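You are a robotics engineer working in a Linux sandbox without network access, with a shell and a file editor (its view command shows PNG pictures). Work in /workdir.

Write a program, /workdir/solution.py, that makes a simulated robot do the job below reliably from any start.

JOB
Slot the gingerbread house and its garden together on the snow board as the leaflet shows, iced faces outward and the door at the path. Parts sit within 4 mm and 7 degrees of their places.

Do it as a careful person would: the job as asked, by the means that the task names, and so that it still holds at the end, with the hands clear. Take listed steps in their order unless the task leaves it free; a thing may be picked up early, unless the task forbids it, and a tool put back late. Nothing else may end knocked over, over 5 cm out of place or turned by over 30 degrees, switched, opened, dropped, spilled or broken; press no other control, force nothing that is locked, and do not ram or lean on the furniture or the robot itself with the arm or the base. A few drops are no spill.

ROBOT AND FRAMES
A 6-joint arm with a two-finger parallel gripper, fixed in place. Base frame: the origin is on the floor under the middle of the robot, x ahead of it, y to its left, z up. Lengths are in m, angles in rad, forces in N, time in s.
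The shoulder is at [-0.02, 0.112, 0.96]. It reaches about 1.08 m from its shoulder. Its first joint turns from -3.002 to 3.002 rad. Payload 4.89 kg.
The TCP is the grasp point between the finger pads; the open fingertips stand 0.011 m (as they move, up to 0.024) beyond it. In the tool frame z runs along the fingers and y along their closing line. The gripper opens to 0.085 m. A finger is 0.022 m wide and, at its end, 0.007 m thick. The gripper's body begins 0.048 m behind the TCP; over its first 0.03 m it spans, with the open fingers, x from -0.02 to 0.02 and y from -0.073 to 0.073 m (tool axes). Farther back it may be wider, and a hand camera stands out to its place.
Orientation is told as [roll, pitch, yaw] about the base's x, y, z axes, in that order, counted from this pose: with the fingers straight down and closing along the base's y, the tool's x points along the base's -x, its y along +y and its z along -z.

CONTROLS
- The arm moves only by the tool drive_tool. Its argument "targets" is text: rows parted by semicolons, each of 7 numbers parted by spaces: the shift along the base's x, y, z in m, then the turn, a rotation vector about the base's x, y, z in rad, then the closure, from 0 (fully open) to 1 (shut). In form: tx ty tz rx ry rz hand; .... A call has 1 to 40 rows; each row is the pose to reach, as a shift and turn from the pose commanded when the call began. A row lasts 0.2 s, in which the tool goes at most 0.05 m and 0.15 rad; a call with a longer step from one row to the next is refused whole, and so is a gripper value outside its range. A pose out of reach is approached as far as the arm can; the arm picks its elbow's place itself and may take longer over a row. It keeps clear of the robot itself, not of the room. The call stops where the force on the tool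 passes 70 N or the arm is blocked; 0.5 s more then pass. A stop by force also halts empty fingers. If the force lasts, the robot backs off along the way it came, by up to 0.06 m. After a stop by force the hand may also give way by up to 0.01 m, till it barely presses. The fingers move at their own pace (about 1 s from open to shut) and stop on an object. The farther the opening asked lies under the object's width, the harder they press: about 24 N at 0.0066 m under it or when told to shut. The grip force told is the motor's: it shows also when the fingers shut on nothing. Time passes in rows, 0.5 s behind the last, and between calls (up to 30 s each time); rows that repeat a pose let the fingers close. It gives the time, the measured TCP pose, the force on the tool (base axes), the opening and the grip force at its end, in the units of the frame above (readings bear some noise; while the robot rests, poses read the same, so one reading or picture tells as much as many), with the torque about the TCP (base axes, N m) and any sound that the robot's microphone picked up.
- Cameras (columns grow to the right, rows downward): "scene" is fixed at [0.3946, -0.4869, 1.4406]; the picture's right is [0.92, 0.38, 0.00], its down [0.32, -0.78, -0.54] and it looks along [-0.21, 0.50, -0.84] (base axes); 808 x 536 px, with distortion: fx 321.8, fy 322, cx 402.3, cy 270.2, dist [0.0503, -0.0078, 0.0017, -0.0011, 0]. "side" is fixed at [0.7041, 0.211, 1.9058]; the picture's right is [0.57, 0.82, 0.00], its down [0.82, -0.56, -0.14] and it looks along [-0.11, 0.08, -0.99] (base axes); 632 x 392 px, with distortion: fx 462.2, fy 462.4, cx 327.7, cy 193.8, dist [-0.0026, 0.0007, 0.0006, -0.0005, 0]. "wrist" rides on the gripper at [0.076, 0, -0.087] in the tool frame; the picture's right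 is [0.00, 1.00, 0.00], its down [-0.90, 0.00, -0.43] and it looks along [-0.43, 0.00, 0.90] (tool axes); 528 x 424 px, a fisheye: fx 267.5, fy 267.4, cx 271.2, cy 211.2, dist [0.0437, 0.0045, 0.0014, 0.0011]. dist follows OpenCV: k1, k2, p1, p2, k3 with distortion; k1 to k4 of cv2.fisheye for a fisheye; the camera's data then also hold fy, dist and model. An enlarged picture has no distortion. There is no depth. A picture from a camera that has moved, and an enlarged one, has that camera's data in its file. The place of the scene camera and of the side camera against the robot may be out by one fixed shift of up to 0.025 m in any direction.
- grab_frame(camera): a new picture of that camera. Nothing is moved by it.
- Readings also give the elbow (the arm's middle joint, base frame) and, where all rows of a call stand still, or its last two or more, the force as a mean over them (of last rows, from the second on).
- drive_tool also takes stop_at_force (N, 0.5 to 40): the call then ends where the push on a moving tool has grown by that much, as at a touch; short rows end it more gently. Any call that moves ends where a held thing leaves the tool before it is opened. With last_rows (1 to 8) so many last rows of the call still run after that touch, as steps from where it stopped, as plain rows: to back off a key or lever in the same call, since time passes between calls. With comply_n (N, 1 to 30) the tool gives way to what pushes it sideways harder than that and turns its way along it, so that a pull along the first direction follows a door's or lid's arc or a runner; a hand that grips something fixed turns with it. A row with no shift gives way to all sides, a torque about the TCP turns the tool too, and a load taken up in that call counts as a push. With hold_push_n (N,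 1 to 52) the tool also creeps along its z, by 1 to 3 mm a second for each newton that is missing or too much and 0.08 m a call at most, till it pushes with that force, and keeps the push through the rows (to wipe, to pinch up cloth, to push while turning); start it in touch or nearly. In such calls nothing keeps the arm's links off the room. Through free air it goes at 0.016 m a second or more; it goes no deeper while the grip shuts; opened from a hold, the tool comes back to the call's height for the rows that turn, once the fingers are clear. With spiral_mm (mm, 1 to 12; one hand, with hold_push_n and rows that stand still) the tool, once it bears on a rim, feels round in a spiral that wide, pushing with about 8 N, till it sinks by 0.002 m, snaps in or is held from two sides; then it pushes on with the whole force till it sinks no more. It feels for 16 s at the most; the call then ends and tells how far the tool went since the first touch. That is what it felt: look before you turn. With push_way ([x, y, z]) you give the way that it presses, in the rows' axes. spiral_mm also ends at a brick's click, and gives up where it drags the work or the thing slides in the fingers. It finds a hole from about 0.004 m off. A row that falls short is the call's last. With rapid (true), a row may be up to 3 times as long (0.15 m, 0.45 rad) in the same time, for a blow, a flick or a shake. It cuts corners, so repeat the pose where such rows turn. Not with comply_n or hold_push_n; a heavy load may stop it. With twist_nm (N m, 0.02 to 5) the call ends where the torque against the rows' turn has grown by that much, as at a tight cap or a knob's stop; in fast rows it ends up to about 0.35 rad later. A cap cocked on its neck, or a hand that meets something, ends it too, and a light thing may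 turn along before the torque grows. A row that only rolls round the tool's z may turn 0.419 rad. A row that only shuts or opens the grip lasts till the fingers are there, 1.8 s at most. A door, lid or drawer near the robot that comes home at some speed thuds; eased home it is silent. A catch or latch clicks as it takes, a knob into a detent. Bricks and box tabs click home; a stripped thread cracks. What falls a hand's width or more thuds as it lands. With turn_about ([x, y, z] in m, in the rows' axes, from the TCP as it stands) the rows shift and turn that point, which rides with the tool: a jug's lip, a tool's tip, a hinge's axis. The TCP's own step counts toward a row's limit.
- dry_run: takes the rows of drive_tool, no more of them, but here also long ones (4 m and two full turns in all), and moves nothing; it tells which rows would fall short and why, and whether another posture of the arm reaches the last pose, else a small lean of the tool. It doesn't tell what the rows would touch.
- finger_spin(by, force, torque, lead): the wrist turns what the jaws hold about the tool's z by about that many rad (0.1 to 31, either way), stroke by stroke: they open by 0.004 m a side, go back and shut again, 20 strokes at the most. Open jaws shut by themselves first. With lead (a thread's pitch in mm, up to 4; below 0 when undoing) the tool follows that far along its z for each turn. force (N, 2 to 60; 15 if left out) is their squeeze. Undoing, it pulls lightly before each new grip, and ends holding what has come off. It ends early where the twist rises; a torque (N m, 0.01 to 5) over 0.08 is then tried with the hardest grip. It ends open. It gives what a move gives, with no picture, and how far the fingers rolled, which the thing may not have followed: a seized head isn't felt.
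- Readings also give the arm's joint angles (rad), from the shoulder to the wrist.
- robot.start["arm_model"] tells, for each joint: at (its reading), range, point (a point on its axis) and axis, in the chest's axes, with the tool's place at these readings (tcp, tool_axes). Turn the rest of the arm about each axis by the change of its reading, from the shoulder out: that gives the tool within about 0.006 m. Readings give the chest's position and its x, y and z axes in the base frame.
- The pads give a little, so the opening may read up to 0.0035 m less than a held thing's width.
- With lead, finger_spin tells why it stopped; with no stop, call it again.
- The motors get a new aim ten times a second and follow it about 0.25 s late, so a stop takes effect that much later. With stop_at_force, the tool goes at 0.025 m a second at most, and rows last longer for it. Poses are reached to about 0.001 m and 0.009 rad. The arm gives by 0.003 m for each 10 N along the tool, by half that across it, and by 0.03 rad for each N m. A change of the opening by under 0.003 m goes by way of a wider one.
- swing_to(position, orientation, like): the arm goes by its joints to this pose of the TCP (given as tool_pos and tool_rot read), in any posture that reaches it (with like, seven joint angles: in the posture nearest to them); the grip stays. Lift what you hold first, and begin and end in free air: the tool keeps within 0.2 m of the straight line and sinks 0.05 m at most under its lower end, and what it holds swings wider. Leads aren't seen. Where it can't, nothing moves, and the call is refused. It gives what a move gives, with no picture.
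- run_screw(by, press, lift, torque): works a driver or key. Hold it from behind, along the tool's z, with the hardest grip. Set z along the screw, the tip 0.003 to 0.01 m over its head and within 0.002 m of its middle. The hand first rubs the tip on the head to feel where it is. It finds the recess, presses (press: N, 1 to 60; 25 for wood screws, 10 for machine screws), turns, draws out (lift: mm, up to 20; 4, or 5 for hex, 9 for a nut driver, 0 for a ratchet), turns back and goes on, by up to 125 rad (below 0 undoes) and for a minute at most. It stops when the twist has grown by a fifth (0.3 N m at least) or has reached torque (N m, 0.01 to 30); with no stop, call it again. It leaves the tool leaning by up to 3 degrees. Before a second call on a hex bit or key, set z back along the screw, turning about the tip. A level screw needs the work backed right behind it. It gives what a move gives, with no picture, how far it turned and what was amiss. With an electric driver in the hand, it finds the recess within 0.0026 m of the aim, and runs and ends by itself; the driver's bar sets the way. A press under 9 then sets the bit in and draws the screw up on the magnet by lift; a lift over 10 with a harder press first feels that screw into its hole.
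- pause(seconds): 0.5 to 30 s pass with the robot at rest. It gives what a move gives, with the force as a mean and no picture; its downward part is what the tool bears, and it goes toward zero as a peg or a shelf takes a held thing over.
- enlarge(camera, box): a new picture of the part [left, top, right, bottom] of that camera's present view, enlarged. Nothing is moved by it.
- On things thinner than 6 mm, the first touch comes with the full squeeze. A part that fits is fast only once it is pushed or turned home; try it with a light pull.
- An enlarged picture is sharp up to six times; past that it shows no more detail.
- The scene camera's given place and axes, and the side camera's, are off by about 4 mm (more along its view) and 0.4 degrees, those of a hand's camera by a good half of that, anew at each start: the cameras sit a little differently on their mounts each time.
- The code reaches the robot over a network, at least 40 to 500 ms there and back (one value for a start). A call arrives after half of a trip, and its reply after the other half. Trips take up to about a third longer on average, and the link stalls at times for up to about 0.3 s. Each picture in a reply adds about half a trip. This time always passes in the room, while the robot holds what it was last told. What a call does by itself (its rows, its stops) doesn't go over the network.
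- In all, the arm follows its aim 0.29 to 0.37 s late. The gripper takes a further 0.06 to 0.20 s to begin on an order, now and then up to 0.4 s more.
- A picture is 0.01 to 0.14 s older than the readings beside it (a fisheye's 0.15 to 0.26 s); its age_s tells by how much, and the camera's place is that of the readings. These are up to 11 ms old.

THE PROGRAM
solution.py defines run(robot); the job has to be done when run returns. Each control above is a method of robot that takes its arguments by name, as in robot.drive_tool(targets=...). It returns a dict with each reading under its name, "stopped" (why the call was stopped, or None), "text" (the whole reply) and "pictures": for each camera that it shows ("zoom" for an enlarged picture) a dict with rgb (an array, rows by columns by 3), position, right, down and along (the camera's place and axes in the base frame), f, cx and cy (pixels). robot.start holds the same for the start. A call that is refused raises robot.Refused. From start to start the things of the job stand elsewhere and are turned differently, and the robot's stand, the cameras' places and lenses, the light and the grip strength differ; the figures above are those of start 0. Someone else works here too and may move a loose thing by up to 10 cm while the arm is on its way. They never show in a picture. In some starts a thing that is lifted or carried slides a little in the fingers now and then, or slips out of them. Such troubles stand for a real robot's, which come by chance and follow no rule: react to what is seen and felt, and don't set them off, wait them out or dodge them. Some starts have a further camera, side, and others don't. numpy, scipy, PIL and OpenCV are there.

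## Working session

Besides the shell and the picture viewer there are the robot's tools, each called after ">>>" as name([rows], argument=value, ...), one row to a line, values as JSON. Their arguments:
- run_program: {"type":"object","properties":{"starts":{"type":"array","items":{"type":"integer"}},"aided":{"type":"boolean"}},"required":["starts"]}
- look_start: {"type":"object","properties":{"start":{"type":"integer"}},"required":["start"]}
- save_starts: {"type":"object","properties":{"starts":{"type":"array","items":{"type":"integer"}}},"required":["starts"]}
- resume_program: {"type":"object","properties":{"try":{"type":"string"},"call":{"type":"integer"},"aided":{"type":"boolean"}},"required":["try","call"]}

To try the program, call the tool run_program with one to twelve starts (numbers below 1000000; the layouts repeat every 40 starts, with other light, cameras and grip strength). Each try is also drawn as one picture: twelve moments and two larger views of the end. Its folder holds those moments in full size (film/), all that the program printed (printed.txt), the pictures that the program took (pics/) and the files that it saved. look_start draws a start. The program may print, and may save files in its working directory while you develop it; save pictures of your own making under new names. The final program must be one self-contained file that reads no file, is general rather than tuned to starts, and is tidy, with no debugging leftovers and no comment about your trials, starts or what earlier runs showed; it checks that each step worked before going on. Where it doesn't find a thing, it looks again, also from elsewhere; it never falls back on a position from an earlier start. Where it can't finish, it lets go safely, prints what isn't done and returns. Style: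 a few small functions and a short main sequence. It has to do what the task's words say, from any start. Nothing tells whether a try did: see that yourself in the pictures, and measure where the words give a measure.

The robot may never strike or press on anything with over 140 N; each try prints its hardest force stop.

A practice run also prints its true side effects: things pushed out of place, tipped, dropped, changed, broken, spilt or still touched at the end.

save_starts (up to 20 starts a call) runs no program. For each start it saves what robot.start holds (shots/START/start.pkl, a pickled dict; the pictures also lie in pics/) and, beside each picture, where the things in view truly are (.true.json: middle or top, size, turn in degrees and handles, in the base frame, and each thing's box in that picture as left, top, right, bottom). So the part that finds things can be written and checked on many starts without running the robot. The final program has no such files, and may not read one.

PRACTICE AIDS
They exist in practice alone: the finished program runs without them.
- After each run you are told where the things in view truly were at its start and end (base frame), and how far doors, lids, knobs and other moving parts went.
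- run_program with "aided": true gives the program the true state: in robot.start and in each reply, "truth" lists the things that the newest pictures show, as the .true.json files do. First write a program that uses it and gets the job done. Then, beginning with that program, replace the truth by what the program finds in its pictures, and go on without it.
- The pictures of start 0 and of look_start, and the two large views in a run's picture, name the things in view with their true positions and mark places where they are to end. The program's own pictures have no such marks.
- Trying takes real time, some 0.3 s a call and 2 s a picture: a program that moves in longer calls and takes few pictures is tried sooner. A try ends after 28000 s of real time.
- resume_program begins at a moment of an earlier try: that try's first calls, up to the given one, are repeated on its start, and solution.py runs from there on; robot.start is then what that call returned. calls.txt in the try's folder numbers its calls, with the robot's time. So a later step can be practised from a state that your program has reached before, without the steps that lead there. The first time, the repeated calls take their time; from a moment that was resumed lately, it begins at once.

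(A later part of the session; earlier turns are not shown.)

```bash
cd /workdir && cat src/h_job.py
```

```text
# ---------------------------------------------------------------- the job

HOME = shift(*HOUSE)
GROOVE, SLOT, TAB = (11, 11, (1.2, 0.7)), (32, 66, (1.5, 1.5)), (11.5, 11.5, (1.5, 1.2))
HOLE, LAID = (11, 11, (1.5, 1.5)), (0, 4, (1, 1))
STEPS = (
    [('wall', HOME @ spin(Z, side) @ shift(0, -42, -SUNK) @ STAND, GROOVE) for side in (-90, 90)]
    + [(kind, HOME @ spin(Z, side) @ shift(0, -47.2) @ STAND, SLOT)
       for kind, side in (('window gable', 180), ('door gable', 0))]
    + [('roof', HOME @ spin(Z, side) @ shift(z=112) @ spin(Y, 45) @ shift(48.4), TAB) for side in (180, 0)]
    + [('stick', HOME @ shift(z=118.8) @ STAND, LAID),
       ('forked fir', shift(*FIR_GROOVE, -SUNK) @ STAND, GROOVE),
       ('pointed fir', shift(*FIR_GROOVE) @ spin(Z, 90) @ STAND, SLOT)]
    + [('lollipop', shift(*at, 46 - SUNK), HOLE) for at in HOLES]
    + [('fence', shift(*at, -SUNK) @ STAND, GROOVE) for at in FENCE_GROOVES])
TURNABLE = {'lollipop': [spin(Z, angle) for angle in range(15, 360, 15)],
            **{kind: [spin(Y, 180)] for kind in ('stick', 'forked fir', 'pointed fir', 'fence')}}
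PAST_UPRIGHT, BRUSH = 1.8, 1.2
RESTING = {'roof': [np.eye(4)], 'stick': [shift(z=6) @ STAND], 'lollipop': [shift(z=9) @ spin(Y, 81)]}
FLAT = [shift(0, -35, 3.5) @ spin(Y, face) for face in (0, 180)]
OVERHANG_FROM = {'wall': 49, 'window gable': 72, 'door gable': 72}
TRIES = [(0, 0), (0, 0), (0, 1), (0, -1), (1, 0), (-1, 0), (0, 0), (1, 1), (-1, -1), (-1, 1), (1, -1), (0, 2), (0, -2)]


def off_by(thing, goal):
    """Distance of the thing's middle and angle in degrees from the goal."""
    middle, angle = apply(inv(thing.pose), thing.middle()), apart(thing.pose, goal)[1]
    if thing.kind in ('lollipop', 'stick'):
        middle, angle = -18.5 * Z * (thing.kind == 'lollipop'), angle_of(thing.pose[:3, 2] @ goal[:3, 2])
    return norm(apply(thing.pose, middle) - apply(goal, middle)), angle


def sits(thing, goal, within):
    """Whether the thing is that near the goal, and that many degrees and a half more."""
    return np.less(off_by(thing, goal), (within, 1.5 * within)).all()


class Job(Scout):
    """Takes the things to their seats."""

    def __init__(self, robot):
        super().__init__(robot)
        self.done = {}

    def seats(self, step):
        kind, goal, joint = step
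        return [Seat(self.board, goal @ turn, *joint) for turn in [np.eye(4)] + TURNABLE.get(kind, [])]

    def parking(self, thing):
        """Free places where the thing can be put down to be taken anew: in a rack, over the table's edge or on it."""
        seats = [Seat(rack, shift(0, y, -SUNK) @ STAND @ spin(Y, turn), *GROOVE)
                 for rack, (row, y), turn in product(self.things, RACK_ROWS.items(), (0, 180))
                 if rack.kind == 'rack' and thing.kind.endswith(row)]
        seats += [Seat(self.table, shift(x, OVERHANG_FROM[thing.kind], 3.5) @ spin(axis, 180), *LAID)
                  for x in sorted(range(-500, 501, 25), key=abs) for axis in (X, Z) if thing.kind in OVERHANG_FROM]
        lying = (Seat(self.table, pose(at) @ spin(Z, yaw) @ resting, *LAID) for at in self.table_spots()
                 for yaw in (-90, 90, 0, 180, -45, -135) for resting in RESTING.get(thing.kind, FLAT))
        for seat in chain(seats, lying):
            beads = carried(seat.pose, thing.beads())
            if min(other.gap(beads, 10) for other in self.others(thing) if other is not seat.base) > 9:
                yield seat

    def table_spots(self):
        """Points on the table, in its frame, from the middle of its near edge outward."""
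        spots = np.array(sorted(grid(range(-480, 481, 40), range(42, 400, 40), [0]), key=norm))
        return spots[self.top.distance(apply(self.table.pose, spots)) < -35]

    def direct(self, thing, step):
        """A grip that serves from where the thing is to its seat in the step, with that seat; or None."""
        choices = grips(thing)
        if thing.kind == 'lollipop':
            choices = [grip._replace(cost=grip.cost + 3 * abs(grip.tool[2, 1]))
                       for grip in choices if grip.tool[2, 0] < 0.1 - 0.5 * (thing.pose[2, 2] < 0.9)]
        return self.planner.transfer(thing, self.planner.picks(thing, choices), self.seats(step))

    def detour(self, thing, step, picks):
        """One of the grips and a place for parking, if possible one from where the thing can go on; or None."""
        where, lift, fallback = thing.pose, thing.lift, None
        for seat in islice(self.parking(thing), 150 if picks else 0):
            plan = self.planner.transfer(thing, picks, [seat])
            thing.pose, thing.lift = seat.pose, seat.lift
            onward = plan and self.direct(thing, step)
            thing.pose, thing.lift = where, lift
            if onward:
                return plan
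            fallback = fallback or plan
        return fallback

    def plan(self, thing, step):
        """A grip, and the step's seat, a place on the way or, for mere setting down, no seat; None without a grip."""
        plan = self.direct(thing, step) or self.detour(thing, step, self.planner.picks(thing, grips(thing)))
        if plan is None:
            picks = self.planner.picks(thing, odd_grips(thing), GRAZE)
            plan = self.detour(thing, step, picks) or picks and (min(picks, key=lambda grip: grip.cost), None)
        return plan or None

    def play(self):
        """How far the held thing is likely to be off in the fingers, along and about the tool's axes."""
        wobble = 1.5 if self.held.kind == 'lollipop' else 0.1 if self.grip.width < 15 else 0.5
        return np.array([0.6, 0.15, 0.6, wobble, max(wobble, 0.5), wobble])

    def against_table(self, eye, points, outward):
        """That part of a contour behind which the eye sees the table rather than the room."""
        behind = eye + (points - eye) * (eye[2] - self.planner.level) / np.maximum(eye[2] - points[:, 2:], 1)
        backed = self.top.distance(behind * (1, 1, 0) + self.planner.level * Z) < 0
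        return points[backed], outward[backed]

    def showing_poses(self, seat):
        """Poses near the seat in which the cameras see how the held thing sits in the fingers, the best first."""
        hover = pose(seat.lift) @ seat.pose @ inv(self.hold)
        spots = [self.on_board(*at, 70) for at in ((0, -50), (90, 0), (-90, 0), (0, -170))]
        upright = self.arm.rolled(spot(hover), -Z, self.arm.posture(hover).roll)
        tools = [pose(at) @ spin(Z, turn) @ pose(turn=turn_of(like))
                 for like, turns in ((hover, (0, 45, -45, 90, -90)), (upright, range(0, 360, 45)))
                 for turn in turns for at in [spot(hover) + 70 * Z] + spots]
        poorer = []
        for tool in [hover] + tools:
            thing = Thing(self.held.kind, tool @ self.hold)
            if tool is hover or self.planner.gap([tool], self.hand(), self.held) >= ROOM < self.arm.posture(tool).slack:
                eyes = [spot(tool @ self.arm.camera)] + [spot(self.scene.whole.camera())] * self.scene_works
                contours = [self.against_table(eye, *in_sight(thing, eye, self.others(self.held), self.arm.beads(tool)))
                            for eye in eyes]
                poorer.append((doubt(thing, contours, tool @ PADS, 5 * self.play()), tool))
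                if poorer[-1][0] < 0.55:
                    yield poorer.pop()[1]
        yield from (tool for _, tool in sorted(poorer, key=lambda option: option[0]))

    def show(self, seat):
        """Measures how the held thing sits, in up to three showing poses; tells whether one could be reached."""
        shares = []
        for tool in self.showing_poses(seat):
            if self.travel(tool):
                shares.append(self.check_hold(seat.base, True))
                if shares[-1] > 0.5 or len(shares) == 3:
                    break
        return bool(shares)

    def check_place(self, thing):
        """Refines the thing's pose from where the hand is now; tells whether the thing is still there."""
        view = self.wrist.look(apply(self.arm.pose, (15, 0, HOVER + 25)), 50 if thing.kind == 'lollipop' else 90)
        if thing.base:
            self.track(thing.base, view)
            return fit([thing], [view], self.things, (0.5, 0.1, 0.5, 0.3, 0.1, 0.3)).share > 0.3
        if thing.kind in LOOSE_KINDS:
            return examine(thing, [view], self.things, self.table) > 0.4
        return fit([thing], [view], self.things, (0.7,) * 6, reaches=(4, 3, 1.5, 1)).share > 0.4

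    def close_on(self, thing, grip):
        """Shuts the fingers, gently on the brittle firs; tells whether they hold the thing."""
        self.arm.open_to(grip.width - (3.5 if 'fir' in thing.kind else 5))
        return self.holds(grip)

    def pick(self, thing, grip):
        """Takes the thing and lifts it clear; tells whether that worked."""
        expected = thing.pose @ grip.tool
        if not self.travel(expected @ shift(z=-HOVER), grip.opening):
            self.planner.barred.append(expected)
            return False
        believed = thing.pose
        if not self.check_place(thing):
            thing.pose = believed
            self.lost(thing)
            return False
        tool = thing.pose @ grip.tool
        if thing.kind == 'lollipop':
            tool = pose(spot(thing.pose) - spot(believed)) @ expected
        if thing.kind in EDGE_HOLDS and grip.width > 10 and abs(thing.pose[2, 2]) > 0.7:
            tool = shift(z=-BRUSH) @ tool
        if apart(tool, expected)[0] > 5 or off_by(thing, believed)[1] > 8:
            return False
        self.arm.move(tool @ shift(z=-FINGERTIP), step=15)
        self.arm.settle(tool @ shift(z=-FINGERTIP), within=1)
        if self.arm.move(tool, step=5, stop_at_force=8) or apart(self.arm.pose, tool)[0] < 2:
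            self.arm.settle(tool, within=0.9)
            if self.close_on(thing, grip):
                miss = inv(self.arm.pose) @ tool
                self.hold = pose(spot(miss) * (1, 0, 1), turn_of(miss) * Y) @ grip.skew @ inv(tool) @ thing.pose
                self.held, self.first_hold, self.grip, thing.base = thing, self.hold, grip, None
                self.arm.move(pose(thing.lift) @ tool, step=6)
                self.check_grip()
                return True
        self.arm.open_to(grip.opening)
        self.arm.move(tool @ shift(z=-HOVER), step=10)
        self.lost(thing)
        return False

    def lost(self, thing, guesses=()):
        """Finds the thing again: in its base if that was moved, else wherever it lies."""
        base = thing.base
        if base:
            self.check_base(base)
        self.things.remove(thing)
        try:
            self.relocate(thing, guesses)
        finally:
            self.things.append(thing)

    def check_hold(self, base, shown):
        """Measures how the thing sits in the fingers now, and where the base is; gives the share of it that is met.

        It may have slid at any time. Only in a showing pose is it searched for in all the ways that it can turn.
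        """
        thing, loose, searches = self.held, self.play(), [(1, 0, 14, 0, 0, 0)]
        views = [self.wrist.look(apply(self.arm.pose, (20, 0, 50)), 60 if thing.kind == 'lollipop' else 80)]
        views += [self.scene.look(thing.middle(), 100)] if self.scene_works else []
        tool = views[0].tool
        thing.pose = tool @ self.hold
        self.track(base, views[0])
        if shown:
            thing.pose = tool @ self.first_hold
            searches.append((6, 0, 14, 15 * loose[3], 25, 15 * loose[5]))
        match = follow([thing], views, self.things, tool @ PADS, loose if shown else np.minimum(loose, 0.4), searches)
        if shown and thing.kind == 'lollipop':
            rival = Thing(thing.kind, thing.pose)
            if match.share < 0.6 and examine_lollipop(rival, views, self.others(thing)).hits > 1.2 * match.hits:
                thing.pose = rival.pose
            thing.pose = frame(spot(thing.pose), (tool @ self.first_hold)[:3, 0], thing.pose[:3, 2])
        self.hold = inv(tool) @ thing.pose
        return match.share

    def lower(self, goal, up, heights, force):
        """Lowers the held thing through these heights over its goal; tells whether it met nothing."""
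        before = self.arm.force
        rows = [pose(up * height) @ goal @ inv(self.hold) for height in [*heights, heights[-1], heights[-1]]]
        through = self.arm.drive(rows, stop_at_force=2 * force)
        self.check_grip()
        return through and (self.arm.force - before) @ up < force

    def insert(self, seat, offset):
        """One try to feel the held thing into its seat; tells whether it sits there."""
        thing, up, along = self.held, seat.up, seat.pose[:3, 0]
        force = 1.5 if 'fir' in thing.kind else 2.5
        goal = pose(offset[0] * seat.slack[0] * along + offset[1] * seat.slack[1] * np.cross(up, along)) @ seat.pose
        above = pose(up * (seat.clear + 3)) @ goal @ inv(self.hold)
        entered = self.arm.move(above, step=5, stop_at_force=6)
        self.check_grip()
        if entered:
            self.arm.settle(above, apply(self.hold, (0, 0, -46 * (thing.kind == 'lollipop'))), 0.4)
            heights = [*np.arange(seat.clear + 2, seat.clear - 3, -1), *np.arange(seat.clear - 3, seat.rim + 3, -4),
                       *np.arange(min(seat.rim + 3, seat.clear - 3), max(seat.rim - 4, 0), -1)]
            entered = not seat.rim or self.lower(goal, up, heights, force)
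        if entered:
            self.lower(goal, up, [*np.arange(seat.rim - 4, 3, -3), 3, 2, 1, 0.2], 2 * force)
            self.check_hold(seat.base, False)
            if sits(thing, seat.pose, 3.2):
                return True
        self.arm.move(pose(seat.lift) @ goal @ inv(self.hold), step=8)
        self.check_grip()
        return False

    def let_go(self, seat):
        thing, self.held = self.held, None
        thing.pose, thing.lift = seat.pose, seat.lift
        thing.base = None if seat.base is self.table else seat.base
        self.arm.open_to(self.grip.opening)
        self.arm.move(self.arm.aim @ shift(z=-HOVER), step=12)

    def workable(self, seats):
        """The best of the seats for the held thing as it now sits in the fingers, or None."""
        self.held.pose = self.arm.aim @ self.hold
        plan = self.planner.transfer(self.held, [self.grip._replace(tool=inv(self.hold))], seats, -1)
        return plan and plan[1]

    def put(self, seat, spares=()):
        """Takes the held thing to the seat or an equal spare, feels it in and lets go; tells whether that worked."""
        for number, offset in enumerate(TRIES):
            if number % 4 == 3 and seat.base is not self.table:
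                self.check_base(seat.base)
            seat = self.show(seat) and (self.workable([seat]) or self.workable(spares))
            if not seat:
                return False
            hover = pose(seat.lift) @ seat.pose @ inv(self.hold)
            if max(apart(self.arm.aim, hover)) > 15:
                if not self.travel(hover):
                    self.planner.barred.append(seat.pose @ inv(self.hold))
                    return False
                self.check_hold(seat.base, False)
            if self.insert(seat, offset):
                self.let_go(seat)
                return True
        return False

    def put_aside(self):
        """Parks the held thing; tells whether that worked."""
        seats = (seat for seat in self.parking(self.held) if self.workable([seat]))
        return any(self.put(seat) for seat in islice(seats, 2))

    def set_down(self):
        """Lowers the held thing, however it hangs, till it touches a free part of the table, and lets go."""
        for at in apply(self.table.pose, self.table_spots()):
            tools = [self.arm.rolled(at + height * Z, -Z, 0) for height in (160, 100, 40)]
            beads = np.vstack([carried(tool, self.hand()) for tool in tools])
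            free = min(other.gap(beads, 30) for other in self.others(self.held)) > 29
            if free and self.planner.gap(tools[::2], FINGER_SWEEP) > 0 and self.travel(tools[0]):
                break
        self.arm.move(shift(z=self.planner.level - self.arm.aim[2, 3]) @ self.arm.aim, step=5, stop_at_force=3)
        self.held.pose, self.held = self.arm.pose @ self.hold, None
        self.arm.open_to(self.grip.opening)

    def inspect(self, thing, step, within):
        """Tells whether the thing sits that near to where the step wants it, as seen from two or three sides."""
        seat = min(self.seats(step), key=lambda seat: apart(seat.pose, thing.pose)[1])
        if not sits(thing, seat.pose, 10):
            return False
        about, loose, ranges = {
            'lollipop': (seat.pose @ shift(z=-40), (0.3, 0.3, 0.3, 4, 4, 0.01), (0, 0, 6, 10, 10, 0)),
            'stick': (seat.pose, (1, 1, 2, 1, 1, 0.01), (1, 1, 14, 0, 0, 0)),
        }.get(thing.kind, (seat.pose, (1, 1, 1, 2, 1, 1), (8, 8, 3, 6, 0, 12)))
        thing.pose, thing.base, thing.lift, share = seat.pose, self.board, seat.lift, 0
        for views in self.views_of(thing, seat.pose[:3, 2]):
            if len(views) > 1:
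                thing.pose = seat.pose
                share = follow([thing], views, self.things, about, loose, [ranges]).share
                if not iced_as_believed(thing, views, self.others(thing)):
                    thing.pose = turned_over(thing, Y)
                if share > 0.5 and sits(thing, seat.pose, within):
                    return True
        if share < 0.4:
            thing.base = None
            self.lost(thing)
        return False

    def straighten(self, thing, seat):
        """Pushes a leaning lollipop just past upright, where its hole's rim holds it; tells whether it could."""
        lean = unit(thing.pose[:3, 2] * (1, 1, 0))
        choices = [grip for grip in grips(thing) if abs((thing.pose @ grip.tool)[:3, 1] @ lean) > 0.99]
        past = pose(spot(seat.pose) - spot(thing.pose) - PAST_UPRIGHT * lean)
        pushed = seat._replace(local=inv(self.board.pose) @ pose(-5 * lean) @ past @ thing.pose)
        grip, _ = self.planner.transfer(thing, self.planner.picks(thing, choices), [pushed]) or (None, None)
        if grip is None or not self.travel(thing.pose @ grip.tool @ shift(z=-HOVER), grip.opening):
            return False
        tool = thing.pose @ grip.tool
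        if self.arm.move(tool, step=6, stop_at_force=4):
            end = pose(lean * (grip.width - self.arm.width) / 2) @ past @ tool
            self.arm.move(end, step=2)
            self.arm.settle(end, within=0.4)
            self.arm.move(past @ tool, step=3)
        self.arm.move(self.arm.aim @ shift(z=-HOVER), step=10)
        return True

    def slides(self, thing):
        """Free ways to slide the thing to where the fingers have room for it, the shortest first."""
        def room(way):
            beads = carried(pose(way) @ thing.pose, thing.beads())
            to_edge = -self.top.distance(thing.middle() + [way])[0]
            return np.array([min(to_edge, 30)] + [other.gap(beads, 0) for other in self.others(thing)])

        ways, choices, least = np.pad(circle(1, 36), ((0, 0), (0, 1))), grips(thing), room(np.zeros(3)) - 1.5
        for length in range(0, 121, 10):
            ways = [way for way in ways if (room((length + 10) * way) > least).all()]
            for way in ways if length else ():
                where = pose(length * way) @ thing.pose
                if any(self.planner.grip_gap(thing, where, grip, thing.lift) > 0.5 for grip in choices):
                    yield (length + 10) * way

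    def touches(self, thing, way):
        """Poses from which the shut fingers come down behind the thing or else on it, with room to slide it."""
        outward, hand = unit((thing.middle() - self.arm.shoulder) * (1, 1, 0)), gripper_beads(0)
        behind = thing.middle() + 2 * Z - np.outer(np.arange(120), unit(way))
        points = list(behind[thing.distance(behind, 15) < 14][-1:])
        for aside in sorted(grid(range(-42, 43, 14), range(-42, 43, 14), [0]), key=norm):
            column = thing.middle() + aside + np.outer(np.arange(-30, 30), Z)
            points += list(column[thing.distance(column, 1) < 0.1][-1:])
        for point, lean, roll in product(points, (0, 1), range(0, 360, 90)):
            tool = frame((0, 0, 0), outward if lean else way, lean * outward - Z) @ spin(Z, roll)
            tips = carried(tool, hand[hand[:, 2] > FINGERTIP - 5])
            tip = tips[tips[:, 2] < tips[:, 2].min() + 0.1].mean(0)
            touch = pose(point - tip[:3] + tip[3] * Z) @ tool
            passed = [shift(z=10) @ touch] + [pose(share * way) @ touch for share in np.linspace(0, 1, 6)]
            if self.planner.gap(passed, hand, thing) > 2 and thing.gap(carried(touch, hand), 5) > -1.5:
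                yield touch, way

    def slide(self, thing):
        """Pushes or drags the thing to where it can be gripped; tells whether that could be tried."""
        for touch, way in islice(chain.from_iterable(self.touches(thing, way) for way in self.slides(thing)), 4):
            if self.travel(shift(z=10) @ touch, 0):
                behind = self.arm.move(shift(z=-3.5) @ touch, step=1, stop_at_force=2)
                start = self.arm.aim if behind else shift(z=-1.2) @ self.arm.aim
                self.arm.move(start, pose(way) @ start, step=3, stop_at_force=5 if behind else 12)
                self.arm.move(self.arm.aim @ shift(z=-HOVER), step=10)
                self.lost(thing)
                return True
        return False

    def carry(self, thing, grip, seat, spares):
        """Takes the thing to the seat or an equal spare; failing that, puts it down elsewhere and finds it anew."""
        try:
            if not self.pick(thing, grip) or seat and self.put(seat, spares) or self.put_aside():
                return
            self.set_down()
        except Dropped:
            self.held = None
        self.arm.move(self.arm.aim @ shift(z=-HOVER), step=10)
        self.lost(thing, [seat.pose] if seat else [])

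    def move(self, thing, step):
        """Takes the thing to its seat or, where no grip serves for that, to a place on the way."""
        base = thing.base
        if thing.kind == 'lollipop' and base and self.straighten(thing, self.seats(step)[0]):
            return
        grip, seat = self.plan(thing, step) or (None, None)
        if grip:
            self.carry(thing, grip, seat, self.seats(step) if seat and seat.base is self.board else [])
            if base and not np.allclose(grip.skew, np.eye(4)):
                self.check_base(base)
        elif not self.slide(thing):
            raise Trouble('the %s cannot be taken where it is' % thing.kind)

    def next_thing(self, kind):
        """The leftmost of the unplaced things of that kind."""
        self.look_for(kind)
        found = [thing for thing in self.things if thing.kind == kind and thing not in self.done.values()]
        if not found:
            raise Trouble('no %s was found' % kind)
        return min(found, key=lambda thing: apply(inv(self.board.pose), thing.middle())[0])

    def do(self, number):
        """Does the step, or does it again if its thing no longer sits."""
        step = STEPS[number]
        within = 2.7 if step[0] == 'lollipop' and number not in self.done else 3.3
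        thing = self.done.pop(number, None) or self.next_thing(step[0])
        for _ in range(12):
            if self.inspect(thing, step, within):
                self.done[number] = thing
                return
            self.move(thing, step)
        raise Trouble('the %s could not be put in its place' % step[0])

    def give_up(self):
        """Puts down what is held, in a free place, and takes the hand clear."""
        with suppress(Dropped):
            if self.held and not self.put_aside():
                self.set_down()
        self.arm.move(self.arm.aim @ shift(z=-HOVER), step=10)


def run(robot):
    job = Job(robot)
    try:
        job.survey()
        for number in range(len(STEPS)):
            job.do(number)
        for number, (kind, _, _) in enumerate(STEPS):
            if kind in ('stick', 'pointed fir', 'lollipop'):
                job.do(number)
    except (Trouble, robot.Refused) as trouble:
        job.give_up()
        print('Stopped, because %s.' % trouble)
        print('Not done:', ', '.join(step[0] for number, step in enumerate(STEPS) if number not in job.done))
```

```bash
cd /workdir && cat src/b_shapes.py src/d_plan.py
```

```text
# ---------------------------------------------------------------- solids

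def wound(ring, sense):
    ring = np.array(ring, float)
    return ring if sense * cv2.contourArea(np.float32(ring), True) > 0 else ring[::-1]


def box(x, y, width, height):
    return [(x + i * width / 2, y + j * height / 2) for i, j in ((-1, -1), (1, -1), (1, 1), (-1, 1))]


def circle(radius, corners=24):
    return radius * np.exp(2j * np.pi * np.arange(corners) / corners).view(float).reshape(-1, 2)


def mirrored(half):
    return list(half) + [(-x, y) for x, y in half[::-1] if x]


def dotted(starts, ends, spacing):
    """Points spread over line segments, and the number of the segment for each."""
    counts = np.ceil(norm(ends - starts, axis=1) / spacing).astype(int)
    index = np.repeat(np.arange(len(starts)), counts)
    share = np.concatenate([(np.arange(count) + 0.5) / count for count in counts] + [[]])
    return starts[index] + share[:, None] * (ends - starts)[index], index


class Prism:
    """An outline with holes in the xy plane, drawn out along z."""

    def __init__(self, colour, outline, z_range, holes=()):
        rings = [wound(outline, 1)] + [wound(hole, -1) for hole in holes]
        self.colour = colour
        self.start = np.vstack(rings)
        self.run = np.vstack([np.roll(ring, -1, 0) - ring for ring in rings])
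        self.normal = np.cross(np.pad(unit(self.run), ((0, 0), (0, 1))), Z)
        self.normal_before = np.cross(np.pad(unit(np.vstack([r - np.roll(r, 1, 0) for r in rings])),
                                             ((0, 0), (0, 1))), Z)
        self.low = np.append(self.start.min(0), z_range[0])
        self.high = np.append(self.start.max(0), z_range[1])
        self.corners = np.array([(x, y, z) for x, y in rings[0] for z in z_range])

    def distance(self, points):
        """Distance from the surface, below 0 inside."""
        u, v = points[:, :1] - self.start[:, 0], points[:, 1:2] - self.start[:, 1]
        du, dv = self.run.T
        share = np.clip((u * du + v * dv) / (du * du + dv * dv), 0, 1)
        gap = np.hypot(u - share * du, v - share * dv).min(1)
        inside = (((v < 0) != (v < dv)) & ((u * dv - v * du) * dv < 0)).sum(1) % 2
        flat = np.where(inside, -gap, gap)
        tall = np.maximum(self.low[2] - points[:, 2], points[:, 2] - self.high[2])
        return np.where((flat > 0) & (tall > 0), np.hypot(flat, tall), np.maximum(flat, tall))

    def contour(self, eye, spacing):
        """Points and outward directions of the edges that stand against the background.

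        White on white shows only as shade, so of board and table the rims of the top face are taken instead.
        """
        low = np.column_stack([self.start, np.full(len(self.start), self.low[2])])
        run, rise = np.pad(self.run, ((0, 0), (0, 1))), Z * (self.high[2] - self.low[2])
        facing = np.sum((eye - low) * self.normal, 1) > 0
        facing_before = np.sum((eye - low) * self.normal_before, 1) > 0
        convex = np.cross(self.normal_before, self.normal)[:, 2] > 0
        starts, ends = np.vstack([low + rise, low, low]), np.vstack([low + rise + run, low + run, low + rise])
        outward = np.vstack([self.normal + Z, self.normal - Z, self.normal + self.normal_before])
        seen = np.concatenate([facing != (eye[2] > self.high[2]), facing != (eye[2] < self.low[2]),
                               (facing != facing_before) & convex])
        if self.colour in ('snow', 'table'):
            outward[:, 2], seen = 0, np.arange(len(seen)) < len(low)
        points, index = dotted(starts[seen], ends[seen], spacing)
        along, outward = unit(ends - starts)[seen][index], unit(outward)[seen][index]
        across = unit(np.cross(along, eye - points))
        return points, across * np.sign(np.sum(across * outward, 1))[:, None]

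    def beads(self):
        """Balls (x, y, z, radius) that fill the solid out roughly."""
        size = self.high - self.low
        radius = size.min() / 2
        cells = grid(*[np.linspace(low + radius, high - radius, int(length / 7) + 1)
                       for low, high, length in zip(self.low, self.high, size)])
        cells = cells[self.distance(cells) < -0.4 * radius]
        return np.column_stack([cells, np.full(len(cells), radius)])


class Ball:
    def __init__(self, colour, centre, radius):
        self.colour, self.centre, self.radius = colour, np.array(centre, float), radius
        self.low, self.high = self.centre - radius, self.centre + radius
        self.corners = grid(*zip(self.low, self.high))

    def distance(self, points):
        return norm(points - self.centre, axis=1) - self.radius

    def contour(self, eye, spacing):
        sight, sine = unit(eye - self.centre), self.radius / norm(eye - self.centre)
        radial = circle(1, int(7 * self.radius / spacing) + 1) @ frame(eye, (0.5, 0.7, 0.1), sight)[:3, :2].T
        outward = sight * sine + radial * np.sqrt(1 - sine ** 2)
        return self.centre + self.radius * outward, outward

    def beads(self):
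        return np.array([[*self.centre, self.radius]])


class Scallops:
    """The lines of icing on a roof panel."""
    colour = 'icing'

    def __init__(self):
        rows, y = grid((-41.25, -25.1, 15.45, 31.6), np.arange(-57, 58, 3)).T
        sine, cosine = np.sin(y * np.pi / 20.17), np.cos(y * np.pi / 20.17)
        smooth = abs(sine) > 0.3
        self.points = np.column_stack([rows + 10.9 * abs(sine), y, np.full(len(y), 7.3)])[smooth]
        self.along = (Y + np.outer(1.7 * np.sign(sine) * cosine, X))[smooth]

    def contour(self, eye, _spacing):
        across = unit(np.cross(self.along, eye - self.points))
        return np.vstack([self.points + 0.9 * across, self.points - 0.9 * across]), np.vstack([across, -across])


class Thing:
    """Solids that move together, where they are believed to be, and the board or rack that they stand in."""

    def __init__(self, kind, where, base=None):
        self.kind, self.pose, self.base = kind, where, base
        self.solids, self.lift = SHAPES[kind], 26 * Z

    def middle(self):
        return apply(self.pose, (self.solids[0].low + self.solids[0].high) / 2)

    def radius(self):
        return norm(self.solids[0].high - self.solids[0].low) / 2

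    def beads(self):
        return np.vstack([solid.beads() for solid in self.solids])

    def distance(self, points, enough):
        """How far the points are from the surface, counted up to what is enough."""
        points, distance = apply(inv(self.pose), points), np.zeros(len(points)) + enough
        for solid in self.solids:
            near = np.maximum(solid.low - points, points - solid.high).max(1) < distance
            if near.any():
                distance[near] = np.minimum(distance[near], solid.distance(points[near]))
        return distance

    def gap(self, beads, enough):
        """The smallest gap to the balls (x, y, z, radius), counted up to what is enough."""
        return np.min(self.distance(beads[:, :3], enough + beads[:, 3]) - beads[:, 3])

    def crossings(self, starts, ends):
        """Each solid's colour, and the share of the way from the starts to the ends at which it is met, or inf."""
        starts, ends = np.broadcast_arrays(apply(inv(self.pose), starts), apply(inv(self.pose), ends))
        ray = ends - starts + 1e-9
        for solid in self.solids:
            limits = np.stack([(solid.low - starts) / ray, (solid.high - starts) / ray])
            enter, leave = np.maximum(limits.min(0).max(1), 0), np.minimum(limits.max(0).min(1), 1)
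            near, met = leave > enter, np.full(len(ray), np.inf)
            if near.any():
                steps = enter[near, None] + (leave - enter)[near, None] * np.linspace(0.03, 0.97, 16)
                probes = starts[near, None] + steps[..., None] * ray[near, None]
                inside = solid.distance(probes.reshape(-1, 3)).reshape(-1, 16) < -0.02
                met[near] = np.where(inside, steps, np.inf).min(1)
            yield solid.colour, met

    def hides(self, points, eye):
        return np.isfinite([met for _, met in self.crossings(points, eye)]).any(0)

    def outline(self, eye, things):
        """Colour, points and outward directions of each contour, where the eye sees it against another colour."""
        spacing, things = np.clip(self.radius() / 35, 1, 4), {self, *things}
        for solid in self.solids + ([SCALLOPS] if self.kind == 'roof' else []):
            points, outward = solid.contour(apply(inv(self.pose), eye), spacing)
            points, outward = apply(self.pose, points), outward @ self.pose[:3, :3].T
            shown = np.ones(len(points), bool)
            for thing in things:
                shown[shown] = ~thing.hides((points + 0.15 * outward)[shown], eye)
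            if solid.colour in LOOK_ALIKES:
                beside = eye + 2000 * unit((points + 1.5 * outward)[shown] - eye)
                colours, met = zip((None, np.ones(len(beside))), *chain(*[t.crossings(eye, beside) for t in things]))
                blends = np.isin(colours, LOOK_ALIKES[solid.colour])[np.argmin(met, 0)]
                if solid.colour == 'striped':
                    yield 'red stripes', points[shown][blends], outward[shown][blends]
                shown[shown] = ~blends
            yield solid.colour, points[shown], outward[shown]


# ---------------------------------------------------------------- the kit

def plate(half_outline, holes=()):
    """A biscuit with its bottom edge along x, y up and its iced face toward z."""
    return [Prism('biscuit', mirrored(half_outline), (-3.5, 3.5), holes)]


def slot(x, end, depth):
    """A chamfered slot in an edge that runs toward +x (depth above 0) or toward -x."""
    way = np.sign(depth)
    return [(x + way * across, end + way * deep) for across, deep in
            ((-6.1, 0), (-4.1, 2), (-4.1, abs(depth)), (4.1, abs(depth)), (4.1, 2), (6.1, 0))]


GABLE_SIDE = slot(42, 0, 33) + [(62, 0), (62, 50), (39.6, 72.4), (44.2, 77), (45.6, 82.7), (38.5, 89.8),
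                                (32.9, 88.3), (28.3, 83.7), (0, 112)]
FENCE_GROOVES, HOLES, FIR_GROOVE, HOUSE = [(-97, -82), (53, -82)], [(-48, -82), (4, -82)], (97, -10), (-22, 34)
RACK_ROWS = {'fence': -75, 'fir': -25, 'wall': 25, 'gable': 75}
THICK, SUNK = 16, 11
SHAPES = {
    'table': [Prism('table', box(0, 800, 2400, 1600), (-700, 0))],
    'stand': [Prism('steel', box(-40, -42, 290, 350), (-900, -160)), Prism('steel', circle(80, 8), (-160, 80))],
    'board': [Prism('snow', box(0, 0, 274, 215), (-THICK, 0),
                    [box(HOUSE[0] + x, HOUSE[1], 8, 130) for x in (-42, 42)]
                    + [box(*at, 62, 8) for at in FENCE_GROOVES + [FIR_GROOVE]] + [box(*at, 5, 5) for at in HOLES])],
    'rack': [Prism('wood', box(0, 0, 150, 190), (-THICK, 0))],
    'leaflet': [Prism('paper', [(-97, 0), (97, 0), (97, 265)], (-210, 210))],
    'rest': [Prism('wood', box(0, 0, 88, 28), (0, 4))]
    + [Prism('wood', box(x, y, 8, 7), (4, 14)) for x, y in grid((-40, 40), (-10.5, 10.5))],
    'wall': plate([(64, 0), (64, 74)] + slot(47.2, 74, -31.4)),
    'window gable': plate(GABLE_SIDE),
    'door gable': plate([(0, 44), (7, 42), (12, 37), (14, 30), (14, 0)] + GABLE_SIDE),
    'forked fir': plate([(30, 0), (30, 17), (19.2, 37), (24.8, 37), (13.7, 58), (18.9, 58), (7.8, 77)]
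                        + slot(0, 77, -33.8)[:3]),
    'pointed fir': plate(slot(0, 0, 33.6)[3:] + [(30, 0), (30, 5.5), (19.2, 26), (24.8, 26), (13.7, 47), (18.9, 47),
                                                 (0, 80)]),
    'fence': plate([(30, 0), (30, 37), (22.5, 45), (15, 37), (15, 31), (7.5, 31), (7.5, 37), (0, 45)]),
    'roof': [Prism('biscuit', box(0, 0, 96, 128), (0, 7), [box(0, y, 18, 9.6) for y in (-47.2, 47.2)]),
             Prism('red', circle(8.5), (7, 15.5)), Ball('red', (0, 0, 15.5), 8.5)],
    'stick': [Prism('striped', circle(6), (-55, 55))],
    'lollipop': [Ball('red', (0, 0, 0), 9), Prism('white', circle(2, 12), (-44.3, -8.5)),
                 Ball('white', (0, 0, -45.3), 1.2)],
}
SHAPES.update(panel=SHAPES['roof'][:1], ball=SHAPES['lollipop'][:1])
SCALLOPS = Scallops()
LOOK_ALIKES = {'biscuit': ['biscuit'], 'wood': ['wood', 'biscuit'], 'red': ['red'], 'white': ['snow', 'paper'],
               'striped': ['snow', 'paper']}
STAND = spin(X, 90)


# ---------------------------------------------------------------- planning

Grip = namedtuple('Grip', 'tool width opening cost skew', defaults=[np.eye(4)])
HOVER, ROOM, GRAZE = 45, 18, -1
GABLE_HOLDS, GABLE_TAB = [(0, 98, 0), (17, 86, 0), (57, 38, -75)], (42.8, 86.9, -45, 16, [0])
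FACE_HOLDS = {'wall': [(0, 69, 0), (25, 69, 0), (59, 34, -90)], 'window gable': GABLE_HOLDS, 'door gable': GABLE_HOLDS,
              'fence': [(0, 41, 0), (25, 30, -45)]}
EDGE_HOLDS = {'wall': [(0, 37, 90, 74, (0, 15, 30)), (20, 37, 90, 74, (0, 15, 30))], 'window gable': [GABLE_TAB],
              'door gable': [GABLE_TAB, (38, 16, 0, 48, (0, 15))], 'fence': [(0, 26, 0, 60, (0, 30, 45, 60))],
              'forked fir': [(0, 58, 0, 38, ()), (0, 37, 0, 49.6, (0, 30, 45, 60))],
              'pointed fir': [(0, 47, 0, 38, (45, 60)), (0, 26, 0, 49.6, (0, 30, 45, 60))]}
PAD_MIDDLE = {0: 11, 15: 7, 30: 2.5, 45: 0, 60: -2}  # by lean: from a pad's lowest corner to where it bears on an edge


class Seat(namedtuple('Seat', 'base local rim clear slack')):
    """A place for a thing on its base: it comes in from the height clear, and is guided from the height rim on."""

    @property
    def pose(self):
        return self.base.pose @ self.local

    @property
    def up(self):
        return self.pose[:3, 2] if 0.5 < self.local[2, 2] < 0.9 else Z

    @property
    def lift(self):
        return self.up * (self.clear + 14)


def face_grips(kind):
    """Grips on both faces of a plate, with the fingers in its plane."""
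    for (x, y, way), side, lean, flip in product(FACE_HOLDS.get(kind, []), (1, -1), range(-60, 61, 15), (0, 180)):
        if x or (side > 0 and abs(lean) < 50):
            tool = shift(side * x, y) @ spin(Z, side * way + lean) @ STAND @ spin(Z, flip) @ shift(z=12 - FINGERTIP)
            yield Grip(tool, 7, 19, (abs(lean) + abs(way) + x) / 10)


def edge_grips(kind):
    """Grips across a plate by two of its edges, with fingertips that stay clear of what it lies on."""
    for (x, y, way, width, leans), side, face in product(EDGE_HOLDS[kind], (1, -1), (0, 180)):
        for lean, sense, depth, flip in product(leans, (1, -1), (2.3, 1.3), (0, 180)):
            if (x or side > 0) and (lean or sense > 0):
                corner = shift(side * x, y) @ spin(Z, side * way + 90) @ spin(Y, face) \
                    @ shift(sense * PAD_MIDDLE[lean], 0, -depth)
                tool = corner @ spin(Y, 180 + sense * lean) @ shift(11 * sense, 0, -fingertip(width)) @ spin(Z, flip)
                yield Grip(tool, width, width + 10, 25 + x / 10 + y / 5 - 2 * depth)


def round_grips(centre, width, floor, leans):
    """Grips from all sides on something round whose centre is that high over its floor, in upright axes."""
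    for lean, way, yaw, aside in product(leans, (1, -1), range(0, 360, 15), (0, 5, -5)):
        sine, cosine = np.sin(deg(lean)), np.cos(deg(lean))
        depth = min((floor - 5.5 + 4 * cosine - (7 - aside) * sine) / cosine, 9) if lean else floor - 1.5
        if depth > 4 and (lean or way > 0):
            tool = spin(Z, yaw) @ spin(Y, 180 + way * lean) @ shift(way * aside, 0, depth - FINGERTIP)
            yield Grip(pose(centre) @ tool, width, width + 10, (lean / 20) ** 2 + abs(aside) / 10 + (9 - depth) / 3)


def grips(thing):
    """The ways to take hold of the thing, as poses of the tool in the thing's frame."""
    if thing.kind == 'roof':
        return list(round_grips((0, 0, 15.5), 18, 8.5, (0, 12, 22, 30, 38, 45)))
    if thing.kind == 'stick':
        return [Grip(shift(z=aside) @ spin(Y, way) @ STAND @ spin(Y, lean) @ shift(z=3 - FINGERTIP), 12, 22,
                     abs(lean) + abs(aside)) for way, lean, aside in product((90, -90), (0, -8, 8), (0, -20, 20))]
    if thing.kind == 'lollipop':
        upright = inv(thing.pose) @ pose(spot(thing.pose)) @ spin(Z, heading(thing.pose[:3, 2]))
        return [grip._replace(tool=upright @ grip.tool) for grip in round_grips((0, 0, 0), 18, 9, (0, 15, 28, 38, 46))]
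    if 'fir' in thing.kind:
        return [Grip(shift(*EDGE_HOLDS[thing.kind][0][:2]) @ STAND @ spin(Z, way) @ spin(Y, lean)
                     @ shift(z=9 - min(abs(lean), 20) / 8 - fingertip(38)), 38, 48, abs(lean) / 3.5)
                for way in (90, -90) for lean in range(-60, 61, 10)] + list(edge_grips(thing.kind))
    return [*face_grips(thing.kind), *edge_grips(thing.kind)]


def odd_grips(thing):
    """The usual grips and, for a plate that they have no room at, grips all round it that may be slightly askew."""
    yield from grips(thing)
    solid = thing.solids[0]
    if solid.colour == 'biscuit' and 'fir' not in thing.kind:
        points, index = dotted(solid.start, solid.start + solid.run, 14)
        normals = solid.normal[index]
        points = np.pad(points, ((0, 0), (0, 1))) - 6 * normals + Z * (solid.low[2] + 3.5)
        for point, normal, room in zip(points, normals, -solid.distance(points)):
            for lean, tilt, flip in product(range(-60, 61, 20), (0, -8, 8), (0, 180)) if room > 3.4 else ():
                tool = pose(point) @ spin(Z, heading(normal) - 90 + lean) @ STAND @ spin(Z, flip) \
                    @ shift(z=10 - FINGERTIP)
                skew = PADS @ spin(X, tilt) @ inv(PADS)
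                lever = norm(apply(thing.pose, point) - thing.middle())
                yield Grip(tool @ skew, 7, 17, 20 + (lever + abs(lean)) / 10 + abs(tilt) / 2, skew)
    for (x, y, way, width, _), side in product(EDGE_HOLDS.get(thing.kind, []), (1, -1)):
        for lean, aside, flip in product(range(0, 360, 15), (0, -6, 6), (0, 180)) if x or side > 0 else ():
            chord = shift(side * x, y) @ spin(Z, side * way + 90) @ spin(Y, lean)
            yield Grip(chord @ shift(aside, 0, 6 - fingertip(width)) @ spin(Z, flip), width, width + 8, 45 + abs(aside))


class Planner:
    """Chooses grips and ways that are within reach and clear of the known things."""

    def __init__(self, arm):
        self.arm, self.things, self.barred = arm, [], []
        self.table, self.stand = Thing('table', shift(z=740) @ spin(Z, -90)), Thing('stand', pose(arm.shoulder))

    @property
    def level(self):
        return self.table.pose[2, 3]

    def gap(self, tools, hand, spare=None, enough=ROOM):
        """The smallest gap that the wrist and the hand (balls in the tool frame) keep over these poses."""
        postures = [self.arm.posture(tool) for tool in tools]
        if min(posture.slack for posture in postures) < -3:
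            return -np.inf
        beads = np.vstack([carried(tool, hand) for tool in tools] + [posture.beads for posture in postures])
        for thing in (self.table, self.stand, *self.things):
            if thing is not spare and enough > -5:
                enough = thing.gap(beads, enough)
        return enough

    def raised(self, tool, height=0):
        """The pose at that height at least, moved toward or from the shoulder as far as reach demands."""
        tool = shift(z=max(height - tool[2, 3], 0)) @ tool
        inward = unit((self.arm.shoulder - spot(tool)) * (1, 1, 0))
        for _ in range(40):
            span = self.arm.posture(tool).span
            excess = span - np.clip(span, NEAREST + 8, UPPER_ARM + FOREARM - 4)
            if not excess:
                break
            tool = pose(inward * (excess + 4 * np.sign(excess))) @ tool
        return tool

    def way(self, a, b, hand, spare):
        """Waypoints from a to b, no higher than needed and with the tool upright between them if need be; or None."""
        first, last = (self.gap([end], hand, spare) - 1.5 for end in (a, b))
        heights = np.arange(min(a[2, 3], b[2, 3]), max(a[2, 3], b[2, 3], self.level + 330) + 31, 30)
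        for upright, height in product((False, True), heights):
            stops = [a, self.raised(a, height), self.raised(b, height), b]
            if upright:
                stops[2:2] = [self.raised(self.arm.rolled(spot(p), -Z, self.arm.posture(p).roll)) for p in stops[1:3]]
            needs = [first, *[ROOM] * (len(stops) - 3), max(last, -5)]
            legs = (self.arm.glide(p, q, 12) for p, q in zip(stops, stops[1:]))
            if all(self.gap(leg, hand, spare) >= need for leg, need in zip(legs, needs)):
                return [q for p, q in zip(stops, stops[1:-1]) if max(apart(p, q)) > 0.01 < max(apart(q, b))] + [b]
        return self.roam((a, b), (min(first, 3), min(last, 3)), hand, spare) if last > -5 else None

    def roam(self, ends, end_gaps, hand, spare):
        """A way out of tight places, found by growing random branches from both ends till they meet; or None."""
        def free(p, q):
            return all(self.gap([tool], hand, spare) >= min(
                ROOM / 2, *[gap + 0.06 * apart(tool, end)[0] for end, gap in zip(ends, end_gaps)])
                for tool in self.arm.glide(p, q, 8))

        chance, trees = np.random.default_rng(0), [[[end]] for end in ends]
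        for side in (0, 1) * 300:
            branch = trees[side][chance.integers(len(trees[side]))]
            tip = self.arm.rolled(chance.normal(spot(branch[-1]) + 40 * Z, 45), chance.normal(branch[-1][:3, 2], 0.2),
                                  chance.normal(0.9 * self.arm.posture(branch[-1]).roll, 20))
            if free(branch[-1], tip):
                trees[side].append(branch + [tip])
                other = min(trees[1 - side], key=lambda other: np.dot(apart(other[-1], tip), (1, 3)))
                if free(tip, other[-1]):
                    return (branch + [tip] + other[::-1])[::-1 if side else 1][1:]
        return None

    def grip_gap(self, thing, where, grip, lift):
        """Room for coming to the thing at that place with open fingers, and for lifting it from there."""
        tool, hand = where @ grip.tool, gripper_beads(grip.opening)
        if tool[2, 2] > 0.3 or any(max(apart(tool, bar)) < 12 for bar in self.barred):
            return -np.inf
        gap = self.gap([tool], hand, thing, 5)
        if gap > GRAZE:
            lifted = [pose(lift * share) @ tool for share in (0.5, 1)]
            gap = min(self.gap([tool @ shift(z=-back) for back in (8, 20, HOVER)], hand, thing, gap),
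                      self.gap(lifted, gripper_beads(grip.width), thing, gap),
                      Thing(thing.kind, where).gap(carried(tool, hand), 5) + 2.5,
                      *[self.arm.posture(end).slack / 7 for end in (tool, lifted[-1])])
        return gap

    def picks(self, thing, choices, least=0.5):
        """Those of the grips that leave that gap at least where the thing is now; tight ones cost more."""
        gaps = [(grip, self.grip_gap(thing, thing.pose, grip, thing.lift)) for grip in choices]
        return [grip._replace(cost=grip.cost + max(4 - gap, 0) + 20 * (gap < 0.5)) for grip, gap in gaps if gap > least]

    def transfer(self, thing, picks, seats, least=0.5):
        """The best pair of one of the grips and one of the seats that leaves that gap at least, or None."""
        options, best = [], (np.inf, None)
        for grip, seat in product(picks, seats):
            tools = self.arm.aim, thing.pose @ grip.tool, seat.pose @ grip.tool
            if tools[2][2, 2] < -0.45 or least < 0:
                effort = sum(3 - np.sum(p[:3, :3] * q[:3, :3]) for p, q in zip(tools, tools[1:])) / 8
                options.append((grip.cost + effort - 4 * tools[2][2, 2] ** 2, grip, seat))
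        for cost, grip, seat in sorted(options, key=lambda option: option[0])[:600]:
            gap = self.grip_gap(thing, seat.pose, grip, seat.lift) if cost < best[0] else least
            if gap > least and cost + max(4 - gap, 0) < best[0]:
                best = cost + max(4 - gap, 0), (grip, seat)
        return best[1]
```

```bash
cd /workdir && ls runs/039_start109 runs/039_start109/pics | tail -30; cat off.py t42.py
```

```text
206_zoom.json
206_zoom.png
212_zoom.json
212_zoom.png
213_zoom.json
213_zoom.png
218_zoom.json
218_zoom.png
222_zoom.json
222_zoom.png
226_zoom.json
226_zoom.png
234_zoom.json
234_zoom.png
235_zoom.json
235_zoom.png
245_zoom.json
245_zoom.png
247_zoom.json
247_zoom.png
249_zoom.json
249_zoom.png
251_zoom.json
251_zoom.png
254_zoom.json
254_zoom.png
257_zoom.json
257_zoom.png
259_zoom.json
259_zoom.png
"""offline helpers: exec this"""
import pickle,glob,time,sys,json,os
exec(''.join(open(f).read() for f in sorted(glob.glob('/workdir/src/*.py'))))
np.set_printoptions(suppress=True,precision=2,linewidth=170)
def load(run):
    L=pickle.load(open(f'/workdir/runs/{run}/log.pkl','rb'))
    files=sorted((f for f in glob.glob(f'/workdir/runs/{run}/pics/*.png') if not os.path.basename(f).startswith('000')),key=lambda f:int(os.path.basename(f).split('_')[0]))
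    k=0
    for i,(name,kw,r) in enumerate(L):
        for cam,p in r['pictures'].items():
            f=f'/workdir/runs/{run}/pics/000_{cam}.png' if i==0 else files[k]
            k+=i>0
            p['rgb']=cv2.imread(f)[:,:,::-1].copy(); p['file']=f
    return L
class Fake:
    class Refused(Exception): pass
    def __init__(s,L): s.start=L[0][2]
def views_of(L):
    arm=Arm(Fake(L)); eye=Eye(arm,'wrist'); V=[]
    for name,kw,r in L[1:]:
        if 'tool_pos' in r: arm.read(r)
        for p in r['pictures'].values(): V.append(View(eye,p))
    return arm,eye,V
def draw(view,group,things=(),scale=1.5,reach=1.5,mask=True):
    im=np.clip(view.picture['rgb'][:,:,::-1]*(1-.35*(view.free<.5)*mask)[...,None]+np.array([60,0,0])*((view.free<.5)*mask)[...,None],0,255).astype(np.uint8)
    im=cv2.resize(im,None,fx=scale,fy=scale,interpolation=cv2.INTER_CUBIC)
    if 1:
        for c in view.outline(group,things):
            e=view.edges(*c,reach); uv=view.project(e.points)
            miss=abs(np.sum((uv-e.pixels)*e.normals,1))/np.maximum(e.scale,2)
            for p,f,m in zip(uv,e.found,miss):
                cv2.circle(im,tuple(np.int32(((p+.5)*scale-.5)*16)),20,(0,255,0) if f and m<.4 else (0,255,255) if f else (255,0,255),-1,cv2.LINE_AA,4)
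    return im
def sheet(ims,n,out='/workdir/tmp_m.png'):
    H=max(i.shape[0] for i in ims);W=max(i.shape[1] for i in ims)
    cs=[np.pad(i,((0,H-i.shape[0]),(0,W-i.shape[1]),(0,0))) for i in ims]
    while len(cs)%n: cs.append(cs[0]*0)
    cv2.imwrite(out,np.vstack([np.hstack(cs[i:i+n]) for i in range(0,len(cs),n)]))
def desc(t): return '%s %s yaw %.1f'%(t.kind,t.middle().round(1),heading(t.pose[:3,2 if t.kind in('lollipop','stick') else 0]))
def snaps(run): return pickle.load(open(f'/workdir/runs/{run}/snaps.pkl','rb'))
def restore(run,snap,L=None):
    """a Job as it was at a snapshot, and the views taken just before it"""
    L=L or load(run); job=Job(Fake(L))
    th=job.things; th+=[Thing(k,p) for k,p,b in snap['things']]
    for t,(k,p,b) in zip(th,snap['things']): t.base=None if b is None else th[b]
    job.board=th[0]; job.wrist.mount,job.scene.mount=snap['wrist'],snap['scene']; job.wrist.balance,job.scene.balance=snap['balance']
    job.scene_works=snap.get('scene_works',True)
    if np.ndim(snap['table']): job.table.pose=snap['table']
    else: job.table.pose=job.board.pose@shift(0,-210,-16)
    job.top=Prism('t',snap['top'],(0,2000)); job.hold=snap['hold']; job.held=None if snap['held'] is None else th[snap['held']]
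    V=[]
    for name,kw,r in L[1:snap['call']+1]:
        if 'tool_pos' in r: job.arm.read(r)
    job.arm.aim=job.arm.pose; job.arm.opening=job.arm.width
    i=snap['call']
    while L[i][0] in('enlarge','grab_frame'):
        V.insert(0,View(job.wrist if L[i][1]['camera']=='wrist' else job.scene,list(L[i][2]['pictures'].values())[0])); i-=1
    return job,V
exec(open('off.py').read())
for run_,kind,call in (('025_start69','roof',9999),('029_start71','wall',90),('029_start73','wall',9999)):
    s=[s for s in snaps(run_) if s['call']<=call][-1]; job,V=restore(run_,s); t=[t for t in job.things if t.kind==kind and t.base is None][-1]
    print(run_,s['label'],s['call'],desc(t)); t0=time.process_time()
    for way in islice(job.slides(t),4):
        o=next(job.touches(t,way),None)
        print('  way',way.round(), o and ((spot(o[0])-t.middle()).round(),o[0][:3,2],o[0][:3,0]),'%.1f'%(time.process_time()-t0))
```

```bash
cd /workdir && ls runs/039_start109/ runs/039_start109/film; python - <<'E'
import cv2,glob,numpy as np
fs=sorted(glob.glob('runs/039_start109/pics/*zoom.png'),key=lambda f:int(f.split('/')[-1].split('_')[0]))[-6:]
ims=[cv2.resize(cv2.imread(f),(520,420)) for f in fs]
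cv2.imwrite('tmp_m.png',np.vstack([np.hstack(ims[:3]),np.hstack(ims[3:])]))
E
```

```text
runs/039_start109/:
calls.txt
film
film.png
log.pkl
pics
printed.txt
snaps.pkl
solution.py
trace.txt

runs/039_start109/film:
00_0s.png
01_20s.png
02_55s.png
03_76s.png
04_101s.png
05_123s.png
06_163s.png
07_192s.png
08_245s.png
09_290s.png
10_362s.png
11_430s.png
```

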